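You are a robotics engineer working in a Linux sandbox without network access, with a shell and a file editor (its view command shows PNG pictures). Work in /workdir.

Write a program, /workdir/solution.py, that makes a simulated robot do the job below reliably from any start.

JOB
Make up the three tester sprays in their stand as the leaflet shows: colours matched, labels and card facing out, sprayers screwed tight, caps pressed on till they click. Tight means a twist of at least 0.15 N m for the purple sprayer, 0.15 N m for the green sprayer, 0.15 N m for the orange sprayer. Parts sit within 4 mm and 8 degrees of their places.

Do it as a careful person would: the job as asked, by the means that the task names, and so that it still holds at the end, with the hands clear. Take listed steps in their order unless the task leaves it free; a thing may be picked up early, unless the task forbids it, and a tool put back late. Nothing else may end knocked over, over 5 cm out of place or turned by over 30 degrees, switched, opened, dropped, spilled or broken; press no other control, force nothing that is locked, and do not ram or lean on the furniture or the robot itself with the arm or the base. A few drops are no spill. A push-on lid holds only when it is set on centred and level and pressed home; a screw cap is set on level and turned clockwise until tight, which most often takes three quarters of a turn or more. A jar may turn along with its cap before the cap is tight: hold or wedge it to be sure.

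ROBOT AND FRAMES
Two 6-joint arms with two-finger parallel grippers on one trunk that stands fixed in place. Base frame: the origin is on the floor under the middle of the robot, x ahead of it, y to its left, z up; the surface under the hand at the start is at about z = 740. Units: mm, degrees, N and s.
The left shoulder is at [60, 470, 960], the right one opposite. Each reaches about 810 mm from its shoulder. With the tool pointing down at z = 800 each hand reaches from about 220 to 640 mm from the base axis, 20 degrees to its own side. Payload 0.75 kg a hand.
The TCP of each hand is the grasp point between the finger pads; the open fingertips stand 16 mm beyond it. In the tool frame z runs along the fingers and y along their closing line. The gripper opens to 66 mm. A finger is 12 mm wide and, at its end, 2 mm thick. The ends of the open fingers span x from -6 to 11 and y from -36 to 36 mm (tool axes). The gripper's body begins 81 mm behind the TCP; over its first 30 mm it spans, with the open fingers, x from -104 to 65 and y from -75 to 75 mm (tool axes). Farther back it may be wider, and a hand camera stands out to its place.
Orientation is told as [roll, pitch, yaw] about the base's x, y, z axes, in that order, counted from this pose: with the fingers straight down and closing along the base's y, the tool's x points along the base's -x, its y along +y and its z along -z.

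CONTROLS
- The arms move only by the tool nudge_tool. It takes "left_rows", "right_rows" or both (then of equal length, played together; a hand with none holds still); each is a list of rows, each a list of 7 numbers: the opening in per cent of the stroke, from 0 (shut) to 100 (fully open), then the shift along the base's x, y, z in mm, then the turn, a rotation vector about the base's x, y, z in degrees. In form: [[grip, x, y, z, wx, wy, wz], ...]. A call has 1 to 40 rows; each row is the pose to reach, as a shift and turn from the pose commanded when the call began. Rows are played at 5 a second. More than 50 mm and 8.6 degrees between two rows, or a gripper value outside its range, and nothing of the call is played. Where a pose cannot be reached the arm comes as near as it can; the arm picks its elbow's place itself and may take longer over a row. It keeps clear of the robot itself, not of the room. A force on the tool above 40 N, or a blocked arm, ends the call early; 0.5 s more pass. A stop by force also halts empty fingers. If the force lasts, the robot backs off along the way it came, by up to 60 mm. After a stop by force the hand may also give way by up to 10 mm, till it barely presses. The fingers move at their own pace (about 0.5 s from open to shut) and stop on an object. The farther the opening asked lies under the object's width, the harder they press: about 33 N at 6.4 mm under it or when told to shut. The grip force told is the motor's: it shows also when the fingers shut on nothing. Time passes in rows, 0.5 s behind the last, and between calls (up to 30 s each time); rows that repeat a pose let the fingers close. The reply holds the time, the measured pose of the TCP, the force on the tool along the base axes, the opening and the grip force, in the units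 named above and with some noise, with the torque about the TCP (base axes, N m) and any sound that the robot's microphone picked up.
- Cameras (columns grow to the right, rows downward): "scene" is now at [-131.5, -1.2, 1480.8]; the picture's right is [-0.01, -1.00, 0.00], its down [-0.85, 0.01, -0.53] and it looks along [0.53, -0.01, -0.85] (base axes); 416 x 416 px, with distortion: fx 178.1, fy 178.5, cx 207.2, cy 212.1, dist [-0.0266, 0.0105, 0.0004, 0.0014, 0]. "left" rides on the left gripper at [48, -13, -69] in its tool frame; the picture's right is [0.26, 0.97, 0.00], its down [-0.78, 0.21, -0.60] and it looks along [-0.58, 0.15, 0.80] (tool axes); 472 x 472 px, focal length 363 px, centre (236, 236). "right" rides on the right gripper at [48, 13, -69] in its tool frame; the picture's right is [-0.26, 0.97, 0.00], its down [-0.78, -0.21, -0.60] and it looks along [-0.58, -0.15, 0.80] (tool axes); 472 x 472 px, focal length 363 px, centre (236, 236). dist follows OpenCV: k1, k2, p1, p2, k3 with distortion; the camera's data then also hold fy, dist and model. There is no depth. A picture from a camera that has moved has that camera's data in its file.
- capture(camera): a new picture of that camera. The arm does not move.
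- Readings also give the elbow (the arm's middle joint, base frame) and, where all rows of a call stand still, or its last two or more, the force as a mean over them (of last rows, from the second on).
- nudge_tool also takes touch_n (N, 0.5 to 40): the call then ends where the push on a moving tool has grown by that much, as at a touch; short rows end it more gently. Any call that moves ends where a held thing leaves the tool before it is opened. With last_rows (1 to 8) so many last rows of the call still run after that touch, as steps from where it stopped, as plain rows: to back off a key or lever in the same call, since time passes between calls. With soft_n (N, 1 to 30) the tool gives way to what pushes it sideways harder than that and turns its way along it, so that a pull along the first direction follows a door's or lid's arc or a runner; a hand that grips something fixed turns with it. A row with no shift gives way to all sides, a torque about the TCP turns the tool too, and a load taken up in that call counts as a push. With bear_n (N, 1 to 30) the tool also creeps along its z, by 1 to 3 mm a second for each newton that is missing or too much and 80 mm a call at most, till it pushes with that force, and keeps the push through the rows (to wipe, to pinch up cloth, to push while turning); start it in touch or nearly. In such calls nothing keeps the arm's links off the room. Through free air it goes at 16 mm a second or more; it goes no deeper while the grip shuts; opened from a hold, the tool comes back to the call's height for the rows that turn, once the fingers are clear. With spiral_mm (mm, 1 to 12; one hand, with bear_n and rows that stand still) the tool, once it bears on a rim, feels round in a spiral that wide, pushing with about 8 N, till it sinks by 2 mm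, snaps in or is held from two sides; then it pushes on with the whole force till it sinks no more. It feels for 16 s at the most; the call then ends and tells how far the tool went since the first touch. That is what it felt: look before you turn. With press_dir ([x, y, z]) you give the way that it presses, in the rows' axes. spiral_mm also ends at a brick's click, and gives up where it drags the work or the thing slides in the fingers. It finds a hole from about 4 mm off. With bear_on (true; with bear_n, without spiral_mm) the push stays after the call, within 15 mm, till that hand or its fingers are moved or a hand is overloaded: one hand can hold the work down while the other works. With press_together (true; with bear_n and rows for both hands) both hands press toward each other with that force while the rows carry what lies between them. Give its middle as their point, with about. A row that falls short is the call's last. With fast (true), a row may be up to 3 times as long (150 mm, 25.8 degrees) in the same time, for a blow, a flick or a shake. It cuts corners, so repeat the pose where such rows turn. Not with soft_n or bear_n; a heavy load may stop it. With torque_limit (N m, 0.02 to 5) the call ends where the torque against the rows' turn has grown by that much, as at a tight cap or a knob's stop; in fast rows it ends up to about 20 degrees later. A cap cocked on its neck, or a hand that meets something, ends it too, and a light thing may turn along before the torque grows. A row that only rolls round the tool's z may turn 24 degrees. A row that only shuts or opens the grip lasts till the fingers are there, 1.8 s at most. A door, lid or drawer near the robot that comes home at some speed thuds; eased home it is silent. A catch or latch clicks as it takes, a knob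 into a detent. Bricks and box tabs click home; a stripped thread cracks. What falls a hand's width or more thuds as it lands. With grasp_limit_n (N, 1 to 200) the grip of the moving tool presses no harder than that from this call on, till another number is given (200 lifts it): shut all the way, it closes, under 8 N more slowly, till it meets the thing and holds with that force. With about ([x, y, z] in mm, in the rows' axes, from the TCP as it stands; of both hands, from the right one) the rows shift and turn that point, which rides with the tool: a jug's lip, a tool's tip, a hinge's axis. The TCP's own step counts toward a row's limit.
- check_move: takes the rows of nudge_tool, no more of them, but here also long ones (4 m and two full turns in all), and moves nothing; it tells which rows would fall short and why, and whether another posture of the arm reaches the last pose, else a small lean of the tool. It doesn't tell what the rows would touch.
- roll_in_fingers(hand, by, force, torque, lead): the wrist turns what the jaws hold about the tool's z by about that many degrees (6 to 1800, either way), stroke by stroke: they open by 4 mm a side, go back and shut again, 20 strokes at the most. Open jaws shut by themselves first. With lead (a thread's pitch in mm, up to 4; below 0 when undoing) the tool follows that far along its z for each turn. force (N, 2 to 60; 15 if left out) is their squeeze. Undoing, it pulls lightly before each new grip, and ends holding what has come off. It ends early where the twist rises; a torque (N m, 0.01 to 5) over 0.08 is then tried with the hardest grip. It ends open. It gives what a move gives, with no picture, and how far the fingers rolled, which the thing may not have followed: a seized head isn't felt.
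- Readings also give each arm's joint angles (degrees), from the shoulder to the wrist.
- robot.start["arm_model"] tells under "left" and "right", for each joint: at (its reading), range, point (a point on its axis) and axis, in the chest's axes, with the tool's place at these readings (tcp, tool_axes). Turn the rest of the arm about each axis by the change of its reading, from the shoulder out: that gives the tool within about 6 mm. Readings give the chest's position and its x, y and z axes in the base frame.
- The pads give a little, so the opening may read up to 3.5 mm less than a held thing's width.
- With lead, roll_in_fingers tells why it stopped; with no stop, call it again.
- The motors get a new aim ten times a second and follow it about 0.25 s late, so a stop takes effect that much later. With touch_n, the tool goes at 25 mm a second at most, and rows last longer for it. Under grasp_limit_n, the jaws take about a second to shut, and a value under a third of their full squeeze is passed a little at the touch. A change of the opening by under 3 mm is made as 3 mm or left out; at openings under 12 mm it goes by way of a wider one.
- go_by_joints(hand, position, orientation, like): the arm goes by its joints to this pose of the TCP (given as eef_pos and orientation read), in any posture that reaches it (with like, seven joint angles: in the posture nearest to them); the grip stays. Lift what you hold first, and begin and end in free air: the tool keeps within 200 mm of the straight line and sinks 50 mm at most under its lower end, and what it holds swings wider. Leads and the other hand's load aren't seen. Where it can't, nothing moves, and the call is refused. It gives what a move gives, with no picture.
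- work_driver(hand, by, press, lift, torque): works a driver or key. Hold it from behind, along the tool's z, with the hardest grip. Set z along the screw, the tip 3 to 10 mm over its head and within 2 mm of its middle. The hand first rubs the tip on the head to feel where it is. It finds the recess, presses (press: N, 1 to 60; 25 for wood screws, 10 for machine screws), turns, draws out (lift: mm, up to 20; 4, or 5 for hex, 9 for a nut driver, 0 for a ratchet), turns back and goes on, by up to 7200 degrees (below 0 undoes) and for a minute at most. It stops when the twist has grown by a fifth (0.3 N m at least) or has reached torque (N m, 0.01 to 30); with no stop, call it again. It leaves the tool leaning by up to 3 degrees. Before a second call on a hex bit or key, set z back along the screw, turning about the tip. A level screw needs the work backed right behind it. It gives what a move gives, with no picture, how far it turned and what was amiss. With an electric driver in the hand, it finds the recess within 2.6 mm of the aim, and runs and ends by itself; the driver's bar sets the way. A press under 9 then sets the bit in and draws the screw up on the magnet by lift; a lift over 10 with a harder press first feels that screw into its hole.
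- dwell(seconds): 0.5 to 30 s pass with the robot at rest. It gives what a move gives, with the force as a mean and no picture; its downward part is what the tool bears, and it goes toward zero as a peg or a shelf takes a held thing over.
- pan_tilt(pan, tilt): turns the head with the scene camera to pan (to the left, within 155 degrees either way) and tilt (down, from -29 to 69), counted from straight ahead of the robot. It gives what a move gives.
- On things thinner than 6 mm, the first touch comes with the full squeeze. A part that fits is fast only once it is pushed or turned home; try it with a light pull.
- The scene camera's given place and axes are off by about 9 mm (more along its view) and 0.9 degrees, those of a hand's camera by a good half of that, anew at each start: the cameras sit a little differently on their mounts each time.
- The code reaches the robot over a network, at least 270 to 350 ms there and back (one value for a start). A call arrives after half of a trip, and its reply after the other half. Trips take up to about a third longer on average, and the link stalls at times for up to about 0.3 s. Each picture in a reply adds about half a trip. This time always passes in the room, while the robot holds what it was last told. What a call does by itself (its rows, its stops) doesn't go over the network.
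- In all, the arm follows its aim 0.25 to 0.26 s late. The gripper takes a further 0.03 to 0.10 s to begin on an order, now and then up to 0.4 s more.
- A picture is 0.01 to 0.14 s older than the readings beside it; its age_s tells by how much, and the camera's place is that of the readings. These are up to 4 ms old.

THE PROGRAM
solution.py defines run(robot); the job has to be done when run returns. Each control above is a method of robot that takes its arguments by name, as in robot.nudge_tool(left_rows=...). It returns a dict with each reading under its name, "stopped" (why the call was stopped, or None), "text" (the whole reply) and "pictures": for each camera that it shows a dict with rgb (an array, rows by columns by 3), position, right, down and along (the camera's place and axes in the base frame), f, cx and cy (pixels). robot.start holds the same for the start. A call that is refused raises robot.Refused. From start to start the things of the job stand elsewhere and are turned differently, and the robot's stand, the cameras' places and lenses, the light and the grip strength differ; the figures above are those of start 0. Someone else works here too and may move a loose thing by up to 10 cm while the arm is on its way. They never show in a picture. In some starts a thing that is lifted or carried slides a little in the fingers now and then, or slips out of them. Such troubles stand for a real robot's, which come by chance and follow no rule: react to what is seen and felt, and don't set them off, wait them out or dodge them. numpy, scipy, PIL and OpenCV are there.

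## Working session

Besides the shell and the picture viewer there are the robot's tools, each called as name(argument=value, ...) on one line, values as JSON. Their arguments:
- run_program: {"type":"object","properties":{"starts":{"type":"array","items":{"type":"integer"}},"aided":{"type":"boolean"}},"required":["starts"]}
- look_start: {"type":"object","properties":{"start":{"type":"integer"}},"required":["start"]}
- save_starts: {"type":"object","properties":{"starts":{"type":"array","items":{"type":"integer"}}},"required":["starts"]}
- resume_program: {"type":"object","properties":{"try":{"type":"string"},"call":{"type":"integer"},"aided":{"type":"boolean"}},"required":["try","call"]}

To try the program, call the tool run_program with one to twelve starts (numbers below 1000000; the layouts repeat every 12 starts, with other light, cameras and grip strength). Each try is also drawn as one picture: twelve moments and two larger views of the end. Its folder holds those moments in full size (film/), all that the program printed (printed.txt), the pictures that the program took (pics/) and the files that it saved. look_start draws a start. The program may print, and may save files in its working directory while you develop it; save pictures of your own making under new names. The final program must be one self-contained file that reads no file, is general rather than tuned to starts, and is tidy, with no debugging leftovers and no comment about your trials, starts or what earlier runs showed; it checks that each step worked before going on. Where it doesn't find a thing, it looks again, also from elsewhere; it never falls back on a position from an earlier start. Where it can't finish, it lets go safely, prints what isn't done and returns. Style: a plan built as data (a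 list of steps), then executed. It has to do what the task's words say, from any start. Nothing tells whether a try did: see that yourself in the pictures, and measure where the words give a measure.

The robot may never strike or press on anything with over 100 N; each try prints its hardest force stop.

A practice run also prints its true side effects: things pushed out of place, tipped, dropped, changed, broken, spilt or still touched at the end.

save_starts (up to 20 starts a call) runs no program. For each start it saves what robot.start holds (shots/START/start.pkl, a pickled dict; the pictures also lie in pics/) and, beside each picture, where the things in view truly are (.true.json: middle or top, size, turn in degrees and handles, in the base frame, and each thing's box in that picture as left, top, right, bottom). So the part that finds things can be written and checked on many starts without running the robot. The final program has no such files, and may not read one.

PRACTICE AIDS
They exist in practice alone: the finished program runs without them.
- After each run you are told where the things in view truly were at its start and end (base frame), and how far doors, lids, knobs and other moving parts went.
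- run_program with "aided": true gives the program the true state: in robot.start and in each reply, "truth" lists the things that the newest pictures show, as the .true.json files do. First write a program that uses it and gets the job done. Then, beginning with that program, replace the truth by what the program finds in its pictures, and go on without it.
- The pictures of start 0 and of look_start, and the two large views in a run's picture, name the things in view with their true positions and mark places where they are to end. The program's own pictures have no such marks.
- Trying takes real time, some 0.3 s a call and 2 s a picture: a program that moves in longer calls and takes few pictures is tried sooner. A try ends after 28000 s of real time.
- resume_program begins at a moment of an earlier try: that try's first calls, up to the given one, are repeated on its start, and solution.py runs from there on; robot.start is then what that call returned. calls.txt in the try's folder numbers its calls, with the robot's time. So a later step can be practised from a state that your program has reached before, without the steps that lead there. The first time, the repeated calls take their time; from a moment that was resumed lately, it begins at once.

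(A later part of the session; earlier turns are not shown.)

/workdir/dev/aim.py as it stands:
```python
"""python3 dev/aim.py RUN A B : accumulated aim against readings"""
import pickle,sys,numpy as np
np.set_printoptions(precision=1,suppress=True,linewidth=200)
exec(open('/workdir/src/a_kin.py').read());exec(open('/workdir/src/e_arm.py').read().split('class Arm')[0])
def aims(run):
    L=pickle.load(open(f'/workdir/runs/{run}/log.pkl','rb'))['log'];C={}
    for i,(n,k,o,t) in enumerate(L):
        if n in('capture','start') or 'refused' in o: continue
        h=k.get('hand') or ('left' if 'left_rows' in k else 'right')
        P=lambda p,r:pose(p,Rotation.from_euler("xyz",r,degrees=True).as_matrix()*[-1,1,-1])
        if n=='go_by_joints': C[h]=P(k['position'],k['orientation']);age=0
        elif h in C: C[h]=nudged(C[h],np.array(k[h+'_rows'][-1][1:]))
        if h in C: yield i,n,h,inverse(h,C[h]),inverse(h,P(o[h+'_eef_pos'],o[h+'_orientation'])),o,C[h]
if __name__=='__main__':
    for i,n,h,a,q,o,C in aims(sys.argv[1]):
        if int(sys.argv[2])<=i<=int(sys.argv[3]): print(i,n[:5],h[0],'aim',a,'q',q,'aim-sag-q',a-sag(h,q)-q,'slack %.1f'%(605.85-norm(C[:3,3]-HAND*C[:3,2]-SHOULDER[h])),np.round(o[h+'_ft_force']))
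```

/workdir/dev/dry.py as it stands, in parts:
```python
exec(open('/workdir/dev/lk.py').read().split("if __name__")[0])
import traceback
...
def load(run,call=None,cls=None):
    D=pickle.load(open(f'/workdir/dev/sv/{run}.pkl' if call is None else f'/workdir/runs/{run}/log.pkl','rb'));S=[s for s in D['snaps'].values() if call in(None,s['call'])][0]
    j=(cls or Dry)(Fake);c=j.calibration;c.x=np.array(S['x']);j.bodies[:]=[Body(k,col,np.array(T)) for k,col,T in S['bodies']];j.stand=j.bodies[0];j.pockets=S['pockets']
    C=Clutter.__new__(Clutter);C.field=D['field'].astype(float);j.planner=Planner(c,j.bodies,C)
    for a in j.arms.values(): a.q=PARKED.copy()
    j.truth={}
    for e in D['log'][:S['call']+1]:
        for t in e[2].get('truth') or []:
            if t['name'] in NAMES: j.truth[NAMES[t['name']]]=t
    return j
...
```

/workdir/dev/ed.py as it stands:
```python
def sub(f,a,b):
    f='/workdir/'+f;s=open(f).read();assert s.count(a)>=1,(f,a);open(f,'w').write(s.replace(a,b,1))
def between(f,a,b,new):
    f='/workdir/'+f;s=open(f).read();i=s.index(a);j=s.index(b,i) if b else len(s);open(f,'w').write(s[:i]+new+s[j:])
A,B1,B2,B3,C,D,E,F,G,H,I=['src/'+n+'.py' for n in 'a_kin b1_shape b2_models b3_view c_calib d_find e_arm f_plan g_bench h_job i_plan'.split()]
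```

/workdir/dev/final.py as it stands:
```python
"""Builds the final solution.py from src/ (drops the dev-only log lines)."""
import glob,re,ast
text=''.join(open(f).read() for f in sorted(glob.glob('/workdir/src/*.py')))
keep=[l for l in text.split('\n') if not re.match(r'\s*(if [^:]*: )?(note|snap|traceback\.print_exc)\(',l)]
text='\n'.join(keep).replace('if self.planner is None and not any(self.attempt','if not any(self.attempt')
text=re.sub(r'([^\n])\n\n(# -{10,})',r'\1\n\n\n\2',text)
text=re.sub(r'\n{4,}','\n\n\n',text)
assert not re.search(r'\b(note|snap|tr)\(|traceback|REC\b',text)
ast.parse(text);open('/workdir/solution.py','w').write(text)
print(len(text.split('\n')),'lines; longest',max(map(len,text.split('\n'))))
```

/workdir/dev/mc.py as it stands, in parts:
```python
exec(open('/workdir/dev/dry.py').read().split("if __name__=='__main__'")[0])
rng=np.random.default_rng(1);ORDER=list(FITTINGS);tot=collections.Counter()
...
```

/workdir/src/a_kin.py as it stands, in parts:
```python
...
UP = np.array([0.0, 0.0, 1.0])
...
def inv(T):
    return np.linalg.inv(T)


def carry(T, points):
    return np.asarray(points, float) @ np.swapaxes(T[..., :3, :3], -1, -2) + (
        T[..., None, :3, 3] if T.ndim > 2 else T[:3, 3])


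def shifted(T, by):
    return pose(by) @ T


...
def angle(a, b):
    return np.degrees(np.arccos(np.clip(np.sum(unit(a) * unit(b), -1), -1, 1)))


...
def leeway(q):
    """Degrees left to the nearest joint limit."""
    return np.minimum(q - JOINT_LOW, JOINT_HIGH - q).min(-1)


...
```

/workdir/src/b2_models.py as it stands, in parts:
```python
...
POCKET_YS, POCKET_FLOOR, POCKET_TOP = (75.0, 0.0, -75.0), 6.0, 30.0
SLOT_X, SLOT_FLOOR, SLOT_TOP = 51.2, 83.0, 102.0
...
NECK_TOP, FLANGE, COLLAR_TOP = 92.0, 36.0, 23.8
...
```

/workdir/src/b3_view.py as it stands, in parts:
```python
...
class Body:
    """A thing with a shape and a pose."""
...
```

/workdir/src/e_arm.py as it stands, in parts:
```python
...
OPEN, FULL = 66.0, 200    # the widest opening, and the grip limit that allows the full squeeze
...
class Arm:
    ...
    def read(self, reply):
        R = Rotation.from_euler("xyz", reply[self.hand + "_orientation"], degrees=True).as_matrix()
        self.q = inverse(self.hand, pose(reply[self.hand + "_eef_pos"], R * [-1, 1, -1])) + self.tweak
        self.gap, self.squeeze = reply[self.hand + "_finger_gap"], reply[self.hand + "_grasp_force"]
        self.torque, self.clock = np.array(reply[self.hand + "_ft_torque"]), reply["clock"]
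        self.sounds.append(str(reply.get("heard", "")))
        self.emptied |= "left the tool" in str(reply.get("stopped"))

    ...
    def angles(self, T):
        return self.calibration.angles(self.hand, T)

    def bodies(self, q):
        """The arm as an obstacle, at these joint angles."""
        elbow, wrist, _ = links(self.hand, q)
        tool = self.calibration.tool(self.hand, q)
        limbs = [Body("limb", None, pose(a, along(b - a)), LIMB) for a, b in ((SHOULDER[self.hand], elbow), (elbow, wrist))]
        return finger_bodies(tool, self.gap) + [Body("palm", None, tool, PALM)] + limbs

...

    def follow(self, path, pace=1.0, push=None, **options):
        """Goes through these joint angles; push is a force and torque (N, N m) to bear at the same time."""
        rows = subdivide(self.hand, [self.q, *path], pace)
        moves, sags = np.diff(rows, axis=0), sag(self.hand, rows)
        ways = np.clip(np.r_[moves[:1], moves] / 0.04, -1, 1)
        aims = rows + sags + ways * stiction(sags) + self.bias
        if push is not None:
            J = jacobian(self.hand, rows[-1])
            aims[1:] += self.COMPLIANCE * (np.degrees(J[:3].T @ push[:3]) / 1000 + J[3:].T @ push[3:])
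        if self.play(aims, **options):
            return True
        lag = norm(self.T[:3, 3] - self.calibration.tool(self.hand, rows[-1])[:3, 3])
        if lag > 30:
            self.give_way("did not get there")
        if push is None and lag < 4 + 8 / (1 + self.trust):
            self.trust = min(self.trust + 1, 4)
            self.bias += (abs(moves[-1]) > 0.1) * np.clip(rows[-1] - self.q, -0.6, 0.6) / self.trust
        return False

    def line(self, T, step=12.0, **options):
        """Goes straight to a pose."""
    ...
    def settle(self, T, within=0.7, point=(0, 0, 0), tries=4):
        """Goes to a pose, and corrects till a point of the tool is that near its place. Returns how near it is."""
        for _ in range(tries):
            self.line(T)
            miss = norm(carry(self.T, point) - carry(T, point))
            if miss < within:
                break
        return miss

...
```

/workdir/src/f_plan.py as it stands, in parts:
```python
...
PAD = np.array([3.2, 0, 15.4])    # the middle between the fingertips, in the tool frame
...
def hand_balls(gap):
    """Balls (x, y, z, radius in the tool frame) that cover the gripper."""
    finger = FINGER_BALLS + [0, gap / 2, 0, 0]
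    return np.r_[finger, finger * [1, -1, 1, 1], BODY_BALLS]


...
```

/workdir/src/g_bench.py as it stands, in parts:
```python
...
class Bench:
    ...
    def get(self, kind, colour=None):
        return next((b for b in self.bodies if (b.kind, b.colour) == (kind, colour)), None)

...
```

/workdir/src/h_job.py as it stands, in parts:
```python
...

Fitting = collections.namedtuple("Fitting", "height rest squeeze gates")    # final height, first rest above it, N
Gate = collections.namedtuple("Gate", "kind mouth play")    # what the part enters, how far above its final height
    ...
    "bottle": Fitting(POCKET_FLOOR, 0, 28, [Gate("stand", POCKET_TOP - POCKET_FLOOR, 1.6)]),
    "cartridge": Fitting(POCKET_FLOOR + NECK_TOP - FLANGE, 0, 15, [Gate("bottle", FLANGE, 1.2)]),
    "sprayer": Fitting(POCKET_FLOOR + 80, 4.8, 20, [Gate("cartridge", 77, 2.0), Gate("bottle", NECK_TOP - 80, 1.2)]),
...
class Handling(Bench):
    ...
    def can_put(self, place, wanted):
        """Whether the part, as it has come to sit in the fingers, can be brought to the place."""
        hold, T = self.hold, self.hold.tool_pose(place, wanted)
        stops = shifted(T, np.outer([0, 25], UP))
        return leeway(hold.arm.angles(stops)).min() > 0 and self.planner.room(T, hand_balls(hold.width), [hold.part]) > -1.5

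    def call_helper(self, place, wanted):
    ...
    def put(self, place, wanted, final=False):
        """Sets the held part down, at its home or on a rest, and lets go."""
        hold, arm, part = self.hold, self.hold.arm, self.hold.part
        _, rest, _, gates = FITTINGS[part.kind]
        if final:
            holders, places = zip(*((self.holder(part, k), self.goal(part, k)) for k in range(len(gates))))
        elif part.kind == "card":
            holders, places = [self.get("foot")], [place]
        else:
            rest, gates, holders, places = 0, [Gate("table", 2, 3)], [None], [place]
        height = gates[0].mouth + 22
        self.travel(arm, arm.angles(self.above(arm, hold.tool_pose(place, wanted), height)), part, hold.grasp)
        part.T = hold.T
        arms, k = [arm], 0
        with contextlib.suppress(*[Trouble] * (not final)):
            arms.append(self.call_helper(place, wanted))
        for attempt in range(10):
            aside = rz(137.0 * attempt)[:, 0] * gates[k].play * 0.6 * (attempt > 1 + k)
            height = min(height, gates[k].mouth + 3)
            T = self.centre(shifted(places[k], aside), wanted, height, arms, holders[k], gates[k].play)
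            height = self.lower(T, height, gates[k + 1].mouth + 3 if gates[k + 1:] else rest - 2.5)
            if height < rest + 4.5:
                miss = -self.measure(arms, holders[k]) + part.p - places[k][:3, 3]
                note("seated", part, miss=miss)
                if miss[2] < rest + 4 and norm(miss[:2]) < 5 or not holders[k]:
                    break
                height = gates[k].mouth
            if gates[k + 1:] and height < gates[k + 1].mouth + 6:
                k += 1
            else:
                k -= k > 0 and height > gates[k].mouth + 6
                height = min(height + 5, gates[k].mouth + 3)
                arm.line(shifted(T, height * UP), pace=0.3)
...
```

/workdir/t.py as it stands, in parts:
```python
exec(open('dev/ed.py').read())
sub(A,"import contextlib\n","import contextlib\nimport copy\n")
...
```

```bash
cd /workdir && python3 dev/aim.py 026_start110 717 736 2>&1 | cut -c1-200 | tail -22; sed -n 20,45p runs/026_start111/out.txt | cut -c1-150
```

```text
718 nudge r aim [ 29.4  56.6  44.8  42.3  64.4 -79.6] q [ 29.3  57.1  45.8  41.8  64.6 -79.3] aim-sag-q [ 0.1  1.  -0.5  0.3 -0.2 -0.3] slack 25.8 [-5. -3.  0.]
719 nudge r aim [ 28.8  56.7  45.8  42.3  64.3 -80.4] q [ 29.2  57.2  45.7  41.7  64.6 -79.6] aim-sag-q [-0.4  0.9  0.7  0.4 -0.3 -0.8] slack 27.3 [-1. -0.  1.]
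720 nudge r aim [ 29.1  55.8  45.1  41.8  64.6 -79.4] q [ 29.2  57.   45.3  41.4  65.  -79. ] aim-sag-q [-0.1  0.2  0.4  0.1 -0.4 -0.4] slack 26.2 [-2. -3.  0.]
721 nudge r aim [ 31.7  45.1  65.5  43.1  42.9 -68.7] q [ 31.4  47.1  65.4  43.2  43.6 -69.1] aim-sag-q [ 0.3 -0.6  0.6 -0.3 -0.6  0.4] slack 66.6 [ 1. -1.  2.]
722 nudge r aim [ 35.7  39.9  76.   35.3  25.1 -46.1] q [ 35.5  41.7  75.9  35.2  25.8 -45.9] aim-sag-q [ 0.3 -0.5  0.5 -0.  -0.5 -0.2] slack 94.1 [ 0. -1.  1.]
723 nudge r aim [40.8 38.2 79.4  0.7 16.1  4.7] q [40.5 40.  79.2  0.8 16.7  4.5] aim-sag-q [ 0.4 -0.5  0.7 -0.1 -0.4  0.2] slack 104.0 [0. 0. 2.]
724 nudge r aim [ 46.   41.7  75.1 -34.   25.2  55.6] q [ 45.5  41.9  75.6 -33.6  25.5  54.9] aim-sag-q [ 0.5  1.1  0.1 -0.3 -0.1  0.7] slack 91.7 [-4. -5.  4.]
725 nudge r aim [ 50.   47.   64.8 -41.8  42.9  78.4] q [ 49.5  47.1  65.8 -42.1  42.5  78.2] aim-sag-q [ 0.5  1.3 -0.5  0.5  0.4  0.2] slack 65.0 [-4. -4.  5.]
726 nudge r aim [ 52.4  57.1  45.2 -40.4  64.3  89.6] q [ 51.9  57.3  45.7 -40.7  64.4  88.7] aim-sag-q [ 0.6  1.2  0.1  0.5 -0.1  0.9] slack 26.4 [-3. -6.  4.]
727 nudge r aim [ 52.8  60.9  37.6 -39.8  70.5  91.2] q [ 52.2  60.8  38.9 -40.4  70.1  90.7] aim-sag-q [ 0.6  1.6 -0.7  0.9  0.5  0.5] slack 15.9 [-2. -6.  3.]
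728 nudge r aim [ 52.4  59.7  38.4 -40.4  70.1  90.9] q [ 52.3  61.4  38.6 -40.   70.2  90.9] aim-sag-q [ 0.  -0.2  0.4 -0.1 -0.1  0. ] slack 17.0 [ 2.  3. -0.]
729 nudge r aim [ 30.   51.3  56.3  43.5  53.4 -75.9] q [ 30.3  52.   57.   43.1  53.5 -75.5] aim-sag-q [-0.3  0.7 -0.1  0.2  0.  -0.5] slack 46.3 [-4. -2.  1.]
730 nudge r aim [ 29.   57.   45.   42.7  64.6 -80.6] q [ 29.3  57.7  46.   42.6  64.4 -80.5] aim-sag-q [-0.3  0.8 -0.5 -0.2  0.2 -0.2] slack 26.0 [-5. -3.  0.]
731 nudge r aim [ 29.   55.3  45.   42.7  64.6 -80.2] q [ 29.4  57.6  44.2  42.   65.2 -79.4] aim-sag-q [-0.4 -0.9  1.3  0.4 -0.5 -0.7] slack 26.0 [ 2.  1. -1.]
732 nudge r aim [ 29.   55.3  45.9  43.   64.3 -80.6] q [ 29.3  57.7  45.9  42.5  64.3 -80.2] aim-sag-q [-0.3 -1.   0.6  0.1  0.  -0.4] slack 27.6 [ 3.  2. -1.]
733 nudge r aim [ 29.   55.3  45.   42.7  64.6 -80.6] q [ 29.3  57.6  45.6  42.6  64.7 -80.4] aim-sag-q [-0.3 -0.9 -0.  -0.2 -0.1 -0.2] slack 26.0 [-0. -0. -1.]
734 nudge r aim [ 29.   55.2  45.9  42.6  64.3 -80.6] q [ 29.3  57.6  45.5  42.1  64.7 -80.2] aim-sag-q [-0.4 -1.   1.   0.2 -0.3 -0.4] slack 27.6 [ 2.  2. -1.]
735 nudge r aim [ 28.9  55.1  46.   42.9  64.2 -80.6] q [ 29.3  57.6  45.6  42.   64.7 -80.1] aim-sag-q [-0.4 -1.1  1.   0.5 -0.4 -0.5] slack 27.7 [ 6.  3. -1.]
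736 nudge r aim [ 28.9  55.   46.1  42.9  64.2 -80.7] q [ 29.3  57.5  45.9  42.2  64.5 -80.3] aim-sag-q [-0.4 -1.1  0.7  0.4 -0.3 -0.4] slack 27.8 [ 6.  3. -1.]
[122] down  height=14.00 off=[ 0.5  0.  -0.4] force=[-2.6, -3.6, 0.8]
[123] down  height=5.75 off=[-0.1 -0.4 -0.2] force=[0.0, 0.5, 0.5]
[124] down  height=-2.50 off=[1.5 0.5 3. ] force=[-0.8, -0.2, 8.9]
[126] measure purple bottle k=0 score=0.86 moved=[ 0.4  0.2 -0.2 -0.   0.2  0.3] shift=[ 0.3  0.1 -0.3] gap=21.10 TRUE mine-[ 1.7 -1.6  0. ] tilt 0/0.
[126] seated purple bottle miss=[1.  0.3 0.3] TRUE mine-[ 1.7 -1.6  0. ] tilt 0/0.1 yaw -92/-91
[131] put purple bottle score=0.76 off=[0.7 1.1 0.2] lean=0.27 TRUE mine-[ 1.3 -2.2  0.2] tilt 0/0.3 yaw -91/-92
== 131 place bottle 0 t=271
[144] route bottle cost=7.52 hand=left lean=40.00 to=[470. 120. 740.]
[148] approach bottle score=0.81 latest=0.80 n=93 moved=[ 1.  -0.  -0.3 -0.2 -0.4 -2.4]
[156] measure bottle k=1 score=0.77 moved=[ 5.5 -0.4 -4.9 -1.5  1.5 -2. ] shift=[0. 0. 0.] gap=21.30
[160] measure bottle k=1 score=0.62 moved=[ -1.1  -0.2   1.4 -18.6  -0.6 -21.4] shift=[0. 0. 0.] gap=21.30
[163] measure bottle k=1 score=0.81 moved=[-0.4  0.8  0.4 -7.7 -0.2 -8.2] shift=[0. 0. 0.] gap=21.30
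Setback: the left arm cannot reach there.
[166] measure bottle k=0 score=0.76 moved=[ 2.3 -1.5 -2.4 -0.3  1.1 -1.5] shift=[0. 0. 0.] gap=21.30
[174] measure bottle k=1 score=0.78 moved=[-3.2  2.4  3.6 12.1 -1.9 15.9] shift=[0. 0. 0.] gap=21.10
[177] measure bottle k=1 score=0.73 moved=[  2.2  -0.3  -2.4 -12.5   1.  -14.7] shift=[0. 0. 0.] gap=21.10
[179] down  height=-2.00 off=[0.7 2.  3.4] force=[0.3, 1.2, 6.3]
[180] down  height=-2.50 off=[1.3 1.8 3.8] force=[-0.5, 0.7, 7.0]
[182] measure bottle k=1 score=0.81 moved=[-0.1  0.6  0.5 10.6  0.8 12.5] shift=[0. 0. 0.] gap=21.10
[182] seated bottle miss=[1.3 2.2 1.1]
[187] put bottle score=0.69 off=[1.6 1.5 0.3] lean=0.80
== 200 recovered t=441
[200] route orange bottle cost=5.74 hand=right lean=0.00 to=[ 500.3 -187.   746. ]
[204] approach orange bottle score=0.51 latest=0.46 n=146 moved=[ 0.4  1.1 -0.3  0.6 -0.2  6.1] TRUE mine-[1.4 0.3 0.3] tilt 0/0.9 yaw 67/72
[211] measure orange bottle k=1 score=0.74 moved=[ 1.1 -0.2  0.1  0.1  0.6  7.7] shift=[0. 0. 0.] gap=21.50 TRUE mine-[1.9 0.1 0.6] tilt 0/0.3 yaw 67/
[217] measure orange bottle k=0 score=0.78 moved=[ 0.2  0.3 -0.3 -0.2 -0.  -0.4] shift=[-0.2  0.1 -0.3] gap=21.50 TRUE mine-[-0.  -1.5  0.1] tilt 1/0.
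```

```bash
cd /workdir && cat > /tmp/t2.py <<'EOF'
import sys
src=open('/workdir/dev/dry.py').read()
exec(src[:src.rindex("if __name__")])
for run,call,kind,col in (('026_start116',261,'cartridge',0),('026_start116',294,'cartridge',0),('026_start116',327,'cartridge',0),('026_start108',502,'cartridge',2),('026_start110',417,'cartridge',2),('026_start113',455,'cartridge',1),('026_start108',110,'bottle',1)):
    D=pickle.load(open(f'/workdir/runs/{run}/log.pkl','rb'))
    j=load(run,min(s['call'] for s in D['snaps'].values()))
    L=[l for l in D['looks'] if l['call']>call and l['gap']<45][0]
    j.bodies[:]=[Body(k,c,np.array(T)) for k,c,T in L['bodies']];j.stand=j.bodies[0]
    p=j.get(kind,col);L0=[l for l in D['looks'] if l['call']<=call and l['hand']==L['hand']][-1]
    g=inv(p.T)@L0['tool']
    print(run,call,L['hand'],L['call'],'pad in part',carry(g,PAD).round(1),'lean',angle(g[:3,2],-UP).round(),'closing z',g[2,1].round(2),'tip corners z',carry(g,[[-1.2,0,15.4],[8.6,0,15.4]])[:,2].round(1))
EOF
python3 /tmp/t2.py; sed -n 62,68p runs/026_start116/out.txt | cut -c1-170;  sed -n 76,79p runs/026_start116/out.txt | cut -c1-170; sed -n 100,106p runs/026_start116/out.txt | cut -c1-170; sed -n 15,19p runs/026_start108/out.txt | cut -c1-170
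```

```text
026_start116 261 right 262 pad in part [ 0.8 -0.2 33.4] lean 10.0 closing z 0.0 tip corners z [34.1 32.5]
026_start116 294 right 295 pad in part [ 1.5  0.1 34.8] lean 10.0 closing z 0.01 tip corners z [35.6 33.9]
026_start116 327 right 328 pad in part [ 1.1 -0.1 35.1] lean 9.0 closing z 0.0 tip corners z [35.8 34.2]
026_start108 502 right 503 pad in part [ 1.5  0.5 34.4] lean 10.0 closing z -0.01 tip corners z [35.1 33.5]
026_start110 417 right 418 pad in part [ 1.4  1.  35.1] lean 10.0 closing z -0.02 tip corners z [35.8 34.2]
026_start113 455 right 457 pad in part [-0.9 -4.  36.8] lean 51.0 closing z 0.01 tip corners z [40.2 32.6]
026_start108 110 left 111 pad in part [ 0.4 -7.3 82.5] lean 50.0 closing z -0.01 tip corners z [85.9 78.4]
[244] put orange bottle score=0.83 off=[ 0.4 -1.3  0.6] lean=0.29 TRUE mine-[-9.4 -1.7  0.6] tilt 0/0.3 yaw -91/-90
== 244 place bottle 2 t=490
[244] route purple cartridge cost=7.92 hand=right lean=10.00 to=[ 492.  -136.8  802. ] TRUE mine-[-8.7 -1.5  0.6] tilt 0/0.2 yaw 140
[251] approach purple cartridge score=0.73 latest=0.47 n=76 moved=[-0.3  0.1  1.3  0.2 -0.1 -0. ] TRUE mine-[-9.  -1.5  1.9] tilt 0/0.2 yaw 140
[261] measure purple cartridge k=0 score=0.81 moved=[ 0.3  0.4  0.4  0.  -0.5 -0. ] shift=[0. 0. 0.] gap=20.60 TRUE mine-[-9.1 -1.7  1.4] tilt 0/0.7 yaw 140
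[261] regrasp purple cartridge  TRUE mine-[-9.1 -1.7  1.4] tilt 0/0.7 yaw 140
[262] measure purple cartridge k=0 score=0.81 moved=[-0. -0.  0.  0.  0. -0.] shift=[0. 0. 0.] gap=20.60 TRUE mine-[-9.  -1.6  1.7] tilt 0/0.7 yaw 140
[284] route purple cartridge cost=7.92 hand=right lean=10.00 to=[ 492.  -136.8  802. ] TRUE mine-[-8.4 -1.2  0.6] tilt 0/0.1 yaw 140
[289] approach purple cartridge score=0.74 latest=0.40 n=76 moved=[-0.1 -0.4  1.1  0.2 -0.1 -0. ] TRUE mine-[-8.5 -1.6  1.7] tilt 0/0.2 yaw 140
[294] measure purple cartridge k=0 score=0.81 moved=[ 0.   0.1  0.4  0.4 -0.2 -0.1] shift=[0. 0. 0.] gap=20.60 TRUE mine-[-9.4 -1.8  1.2] tilt 0/0.5 yaw 139
[294] regrasp purple cartridge  TRUE mine-[-9.4 -1.8  1.2] tilt 0/0.5 yaw 139
[347] route purple cartridge cost=7.92 hand=right lean=10.00 to=[ 492.  -136.8  802. ] TRUE mine-[-8.6 -1.6  0.6] tilt 0/0.1 yaw 138
[352] approach purple cartridge score=0.75 latest=0.55 n=76 moved=[-0.1 -0.5  1.3  0.1 -0.2 -0. ] TRUE mine-[-8.7 -2.2  1.9] tilt 0/0.2 yaw 138
[357] measure purple cartridge k=0 score=0.82 moved=[ 0.8  0.6  2.  -0.3 -0.1  0.1] shift=[0. 0. 0.] gap=20.30 TRUE mine-[-9.  -1.9  0.9] tilt 1/0.5 yaw 138
[362] measure purple cartridge k=0 score=0.81 moved=[-0.  -0.1  0.9 -0.4  0.8 -0. ] shift=[ 0.3 -1.1 -0.3] gap=20.30 TRUE mine-[-8.7 -2.   0.6] tilt 0/0.6 yaw 122
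[368] measure purple cartridge k=0 score=0.82 moved=[ 0.2  0.1 -0.1 -0.1  0.1  0. ] shift=[ 0.  -1.1 -0.2] gap=20.30 TRUE mine-[-8.9 -1.5  0.4] tilt 1/0.2 yaw 122
[373] down  height=32.00 off=[-1.  -0.1  0.4] force=[0.1, -0.8, 0.5]
[374] down  height=26.00 off=[-1.1 -0.3  0.7] force=[0.4, 0.0, 0.3]
== 99 place bottle 0 t=212
[99] route green bottle cost=9.79 hand=left lean=50.00 to=[549.1 -58.4 746. ] TRUE mine-[-0.7  2.  -0.2] tilt 0/0.3 yaw 11/10
[104] approach green bottle score=0.86 latest=0.83 n=97 moved=[ 0.1  0.2 -0.2  0.1 -0.2 -0.1] TRUE mine-[-0.8  2.1 -0.4] tilt 0/0.3 yaw 11/10
[110] measure green bottle k=1 score=0.69 moved=[  0.7   1.   -0.8 -18.4  -0.5 -15. ] shift=[0. 0. 0.] gap=21.00 TRUE mine-[-0.3  3.1 -0.3] tilt 0/0.9 yaw 31/34
[110] regrasp green bottle  TRUE mine-[-0.3  3.1 -0.3] tilt 0/0.9 yaw 31/34
```

```bash
cd /workdir && cat > /tmp/e4.py <<'EOF'
exec(open('dev/ed.py').read())
between(H,"Fitting = collections","TIGHT = ",'''# A part's final height, how far above that it first rests, how far it may drop there, and the squeeze for it in N.
Fitting = collections.namedtuple("Fitting", "height rest drop squeeze gates")
Gate = collections.namedtuple("Gate", "kind mouth play")    # what the part enters, how far above its final height
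FITTINGS = {
    "bottle": Fitting(POCKET_FLOOR, 0, 4, 28, [Gate("stand", POCKET_TOP - POCKET_FLOOR, 1.6)]),
    "cartridge": Fitting(POCKET_FLOOR + NECK_TOP - FLANGE, 0, 8, 15, [Gate("bottle", FLANGE, 1.2)]),
    "sprayer": Fitting(POCKET_FLOOR + 80, 4.8, 4, 20, [Gate("cartridge", 77, 2.0), Gate("bottle", NECK_TOP - 80, 1.2)]),
    "cap": Fitting(POCKET_FLOOR + 80 + COLLAR_TOP, 1.7, 4, 12, [Gate("sprayer", 20, 1.4)]),
    "card": Fitting(SLOT_FLOOR, 0, 4, FULL, [Gate("stand", SLOT_TOP - SLOT_FLOOR, 1.4)])}
''')
sub(H,"_, rest, _, gates = FITTINGS[part.kind]","_, rest, drop, _, gates = FITTINGS[part.kind]")
sub(H,"if height < rest + 4.5:","if height < rest + drop + 0.5:")
sub(H,"if miss[2] < rest + 4 and","if miss[2] < rest + drop and")
sub(H,"""        stops = shifted(T, np.outer([0, 25], UP))
        return leeway(hold.arm.angles(stops)).min() > 0 and self.planner.room(T, hand_balls(hold.width), [hold.part]) > -1.5
""","""        stops = shifted(T, np.outer([0, FITTINGS[hold.part.kind].drop / 2, 25], UP))
        room = self.planner.room(stops[1], hand_balls(hold.width), [hold.part])
        return room > -1.5 and leeway(hold.arm.angles(stops)).min() > 0
""")
sub(H,'rest, gates, holders, places = 0, [Gate("table", 2, 3)], [None], [place]','rest, drop, gates, holders, places = 0, 4, [Gate("table", 2, 3)], [None], [place]')
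sub(E,'''    def follow(self, path, pace=1.0, push=None, **options):
        """Goes through these joint angles; push is a force and torque (N, N m) to bear at the same time."""
''','''    def follow(self, path, pace=1.0, push=None, free=False, **options):
        """Goes through these joint angles; push is a force and torque (N, N m) to bear at the same time.

        A small miss at the end corrects later aims; in free air, a larger one does too.
        """
''')
sub(E,"if push is None and lag < 4 + 8 / (1 + self.trust):","if push is None and lag < (12 if free else 4 + 8 / (1 + self.trust)):")
sub(E,"""            self.line(T)
            miss""","""            self.line(T, free=True)
            miss""")
EOF
python3 /tmp/e4.py && python3 dev/dry.py plan 80 && grep -n "settle(" src/*.py | cut -c1-150
```

```text
8 23s pcar:8r20> pbot:7r20 gbot:21l50> gbot:5r10 obot:10r60 pcar:8r10 gcar:8r0 ocar:8r0 pspr:12r80 Tr125 gspr:12r70 Tr125 ospr:16r60 Tr125 pcap:7r0 gcap:6r0 ocap:6r0 ccar:6r0 []
src/c_calib.py:68:    def settle(self, H):
src/c_calib.py:92:        self.settle(H)
src/c_calib.py:103:        self.settle(H)
src/e_arm.py:139:    def settle(self, T, within=0.7, point=(0, 0, 0), tries=4):
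src/h_job.py:143:        if arm.settle(T, 1.0, PAD, 3) > 2.5 and arm.settle(T, 2.5, PAD, 3) > 4:
src/h_job.py:164:        arm.settle(part.T @ leg.first @ pose(-14 * UP), 1.5, PAD, 2)
src/h_job.py:247:            hold.arm.settle(shifted(T, height * UP), play * 0.45, hold.tip)
src/h_job.py:326:        arm.settle(upright @ grasps[0], 1.5, PAD, 2)
src/h_job.py:368:        arm.settle(shifted(T, 4 * UP), 0.8, PAD)
```

```bash
cd /workdir && python3 dev/final.py && mkdir -p bak/src_027 && cp src/*.py bak/src_027/ && cp solution.py bak/final_027.py && python3 -c "
import importlib.util,time
t=time.time();s=importlib.util.spec_from_file_location('s','solution.py');m=importlib.util.module_from_spec(s);s.loader.exec_module(m);print('ok',time.time()-t)" && grep -n "#" solution.py | cut -c1-150 | head -50
```

```text
2437 lines; longest 130
ok 0.78867506980896
28:# ---------------------------------------------------------------- geometry
117:# -------------------------------------------------------------- kinematics
124:BENT = 30.0    # the least elbow angle at which the arm follows its aim well
172:# ------------------------------------------------------------------ shapes
174:GREY, RED = 3, 4    # picture channels after those of the three colours
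183:        self.blocks = np.zeros((0, 7))    # middle, half sizes, radius of the upright corners
184:        self.edges = np.zeros((0, 7))     # point, direction, channel
185:        self.limbs = []                   # x, y, radius, lower z, upper z, channel
401:# ---------------------------------------------------------------- pictures
639:# ------------------------------------------------------------- calibration
831:# ---------------------------------------------------------- finding things
836:WIDE = (12, 8, 5, 3, 2, 2)    # pixels that successive rounds of a fit search
1172:# -------------------------------------------------------------------- arms
1174:OPEN, FULL = 66.0, 200    # the widest opening, and the grip limit that allows the full squeeze
1205:    COMPLIANCE = np.array([0.3, 0.3, 0.3, 1.0, 1.0, 2.0])    # degrees for each N m
1329:# ---------------------------------------------------------------- planning
1331:PAD = np.array([3.2, 0, 15.4])    # the middle between the fingertips, in the tool frame
1333:NEAR, FAR = (165, 215, 280), (280, 340)    # distances of the camera for a close look and for a wide one
1378:    SECTIONS = {    # height on the part, width there, reaches of the fingertips past that place, cost
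1410:TOPMOST = {"bottle": 90, "cartridge": 42, "sprayer": 22, "cap": 23}    # the highest place for a grip
1411:Leg = collections.namedtuple("Leg", "cost hand first last width place")    # first, last: the grasp at both ends
1701:# ----------------------------------------------------------------- looking
1885:# ---------------------------------------------------------------- handling
1887:# A part's final height, how far above that it first rests, how far it may drop there, and the squeeze for it in N.
1889:Gate = collections.namedtuple("Gate", "kind mouth play")    # what the part enters, how far above its final height
1896:TIGHT = 0.2    # N m beyond the wrist's own friction
2247:# --------------------------------------------------------------------- job
2249:# Each step is done for all parts of its kind. One with no outcome only prepares, and may fail.
2264:PATIENCE = 5000    # seconds after which a failed step is no longer repeated
```

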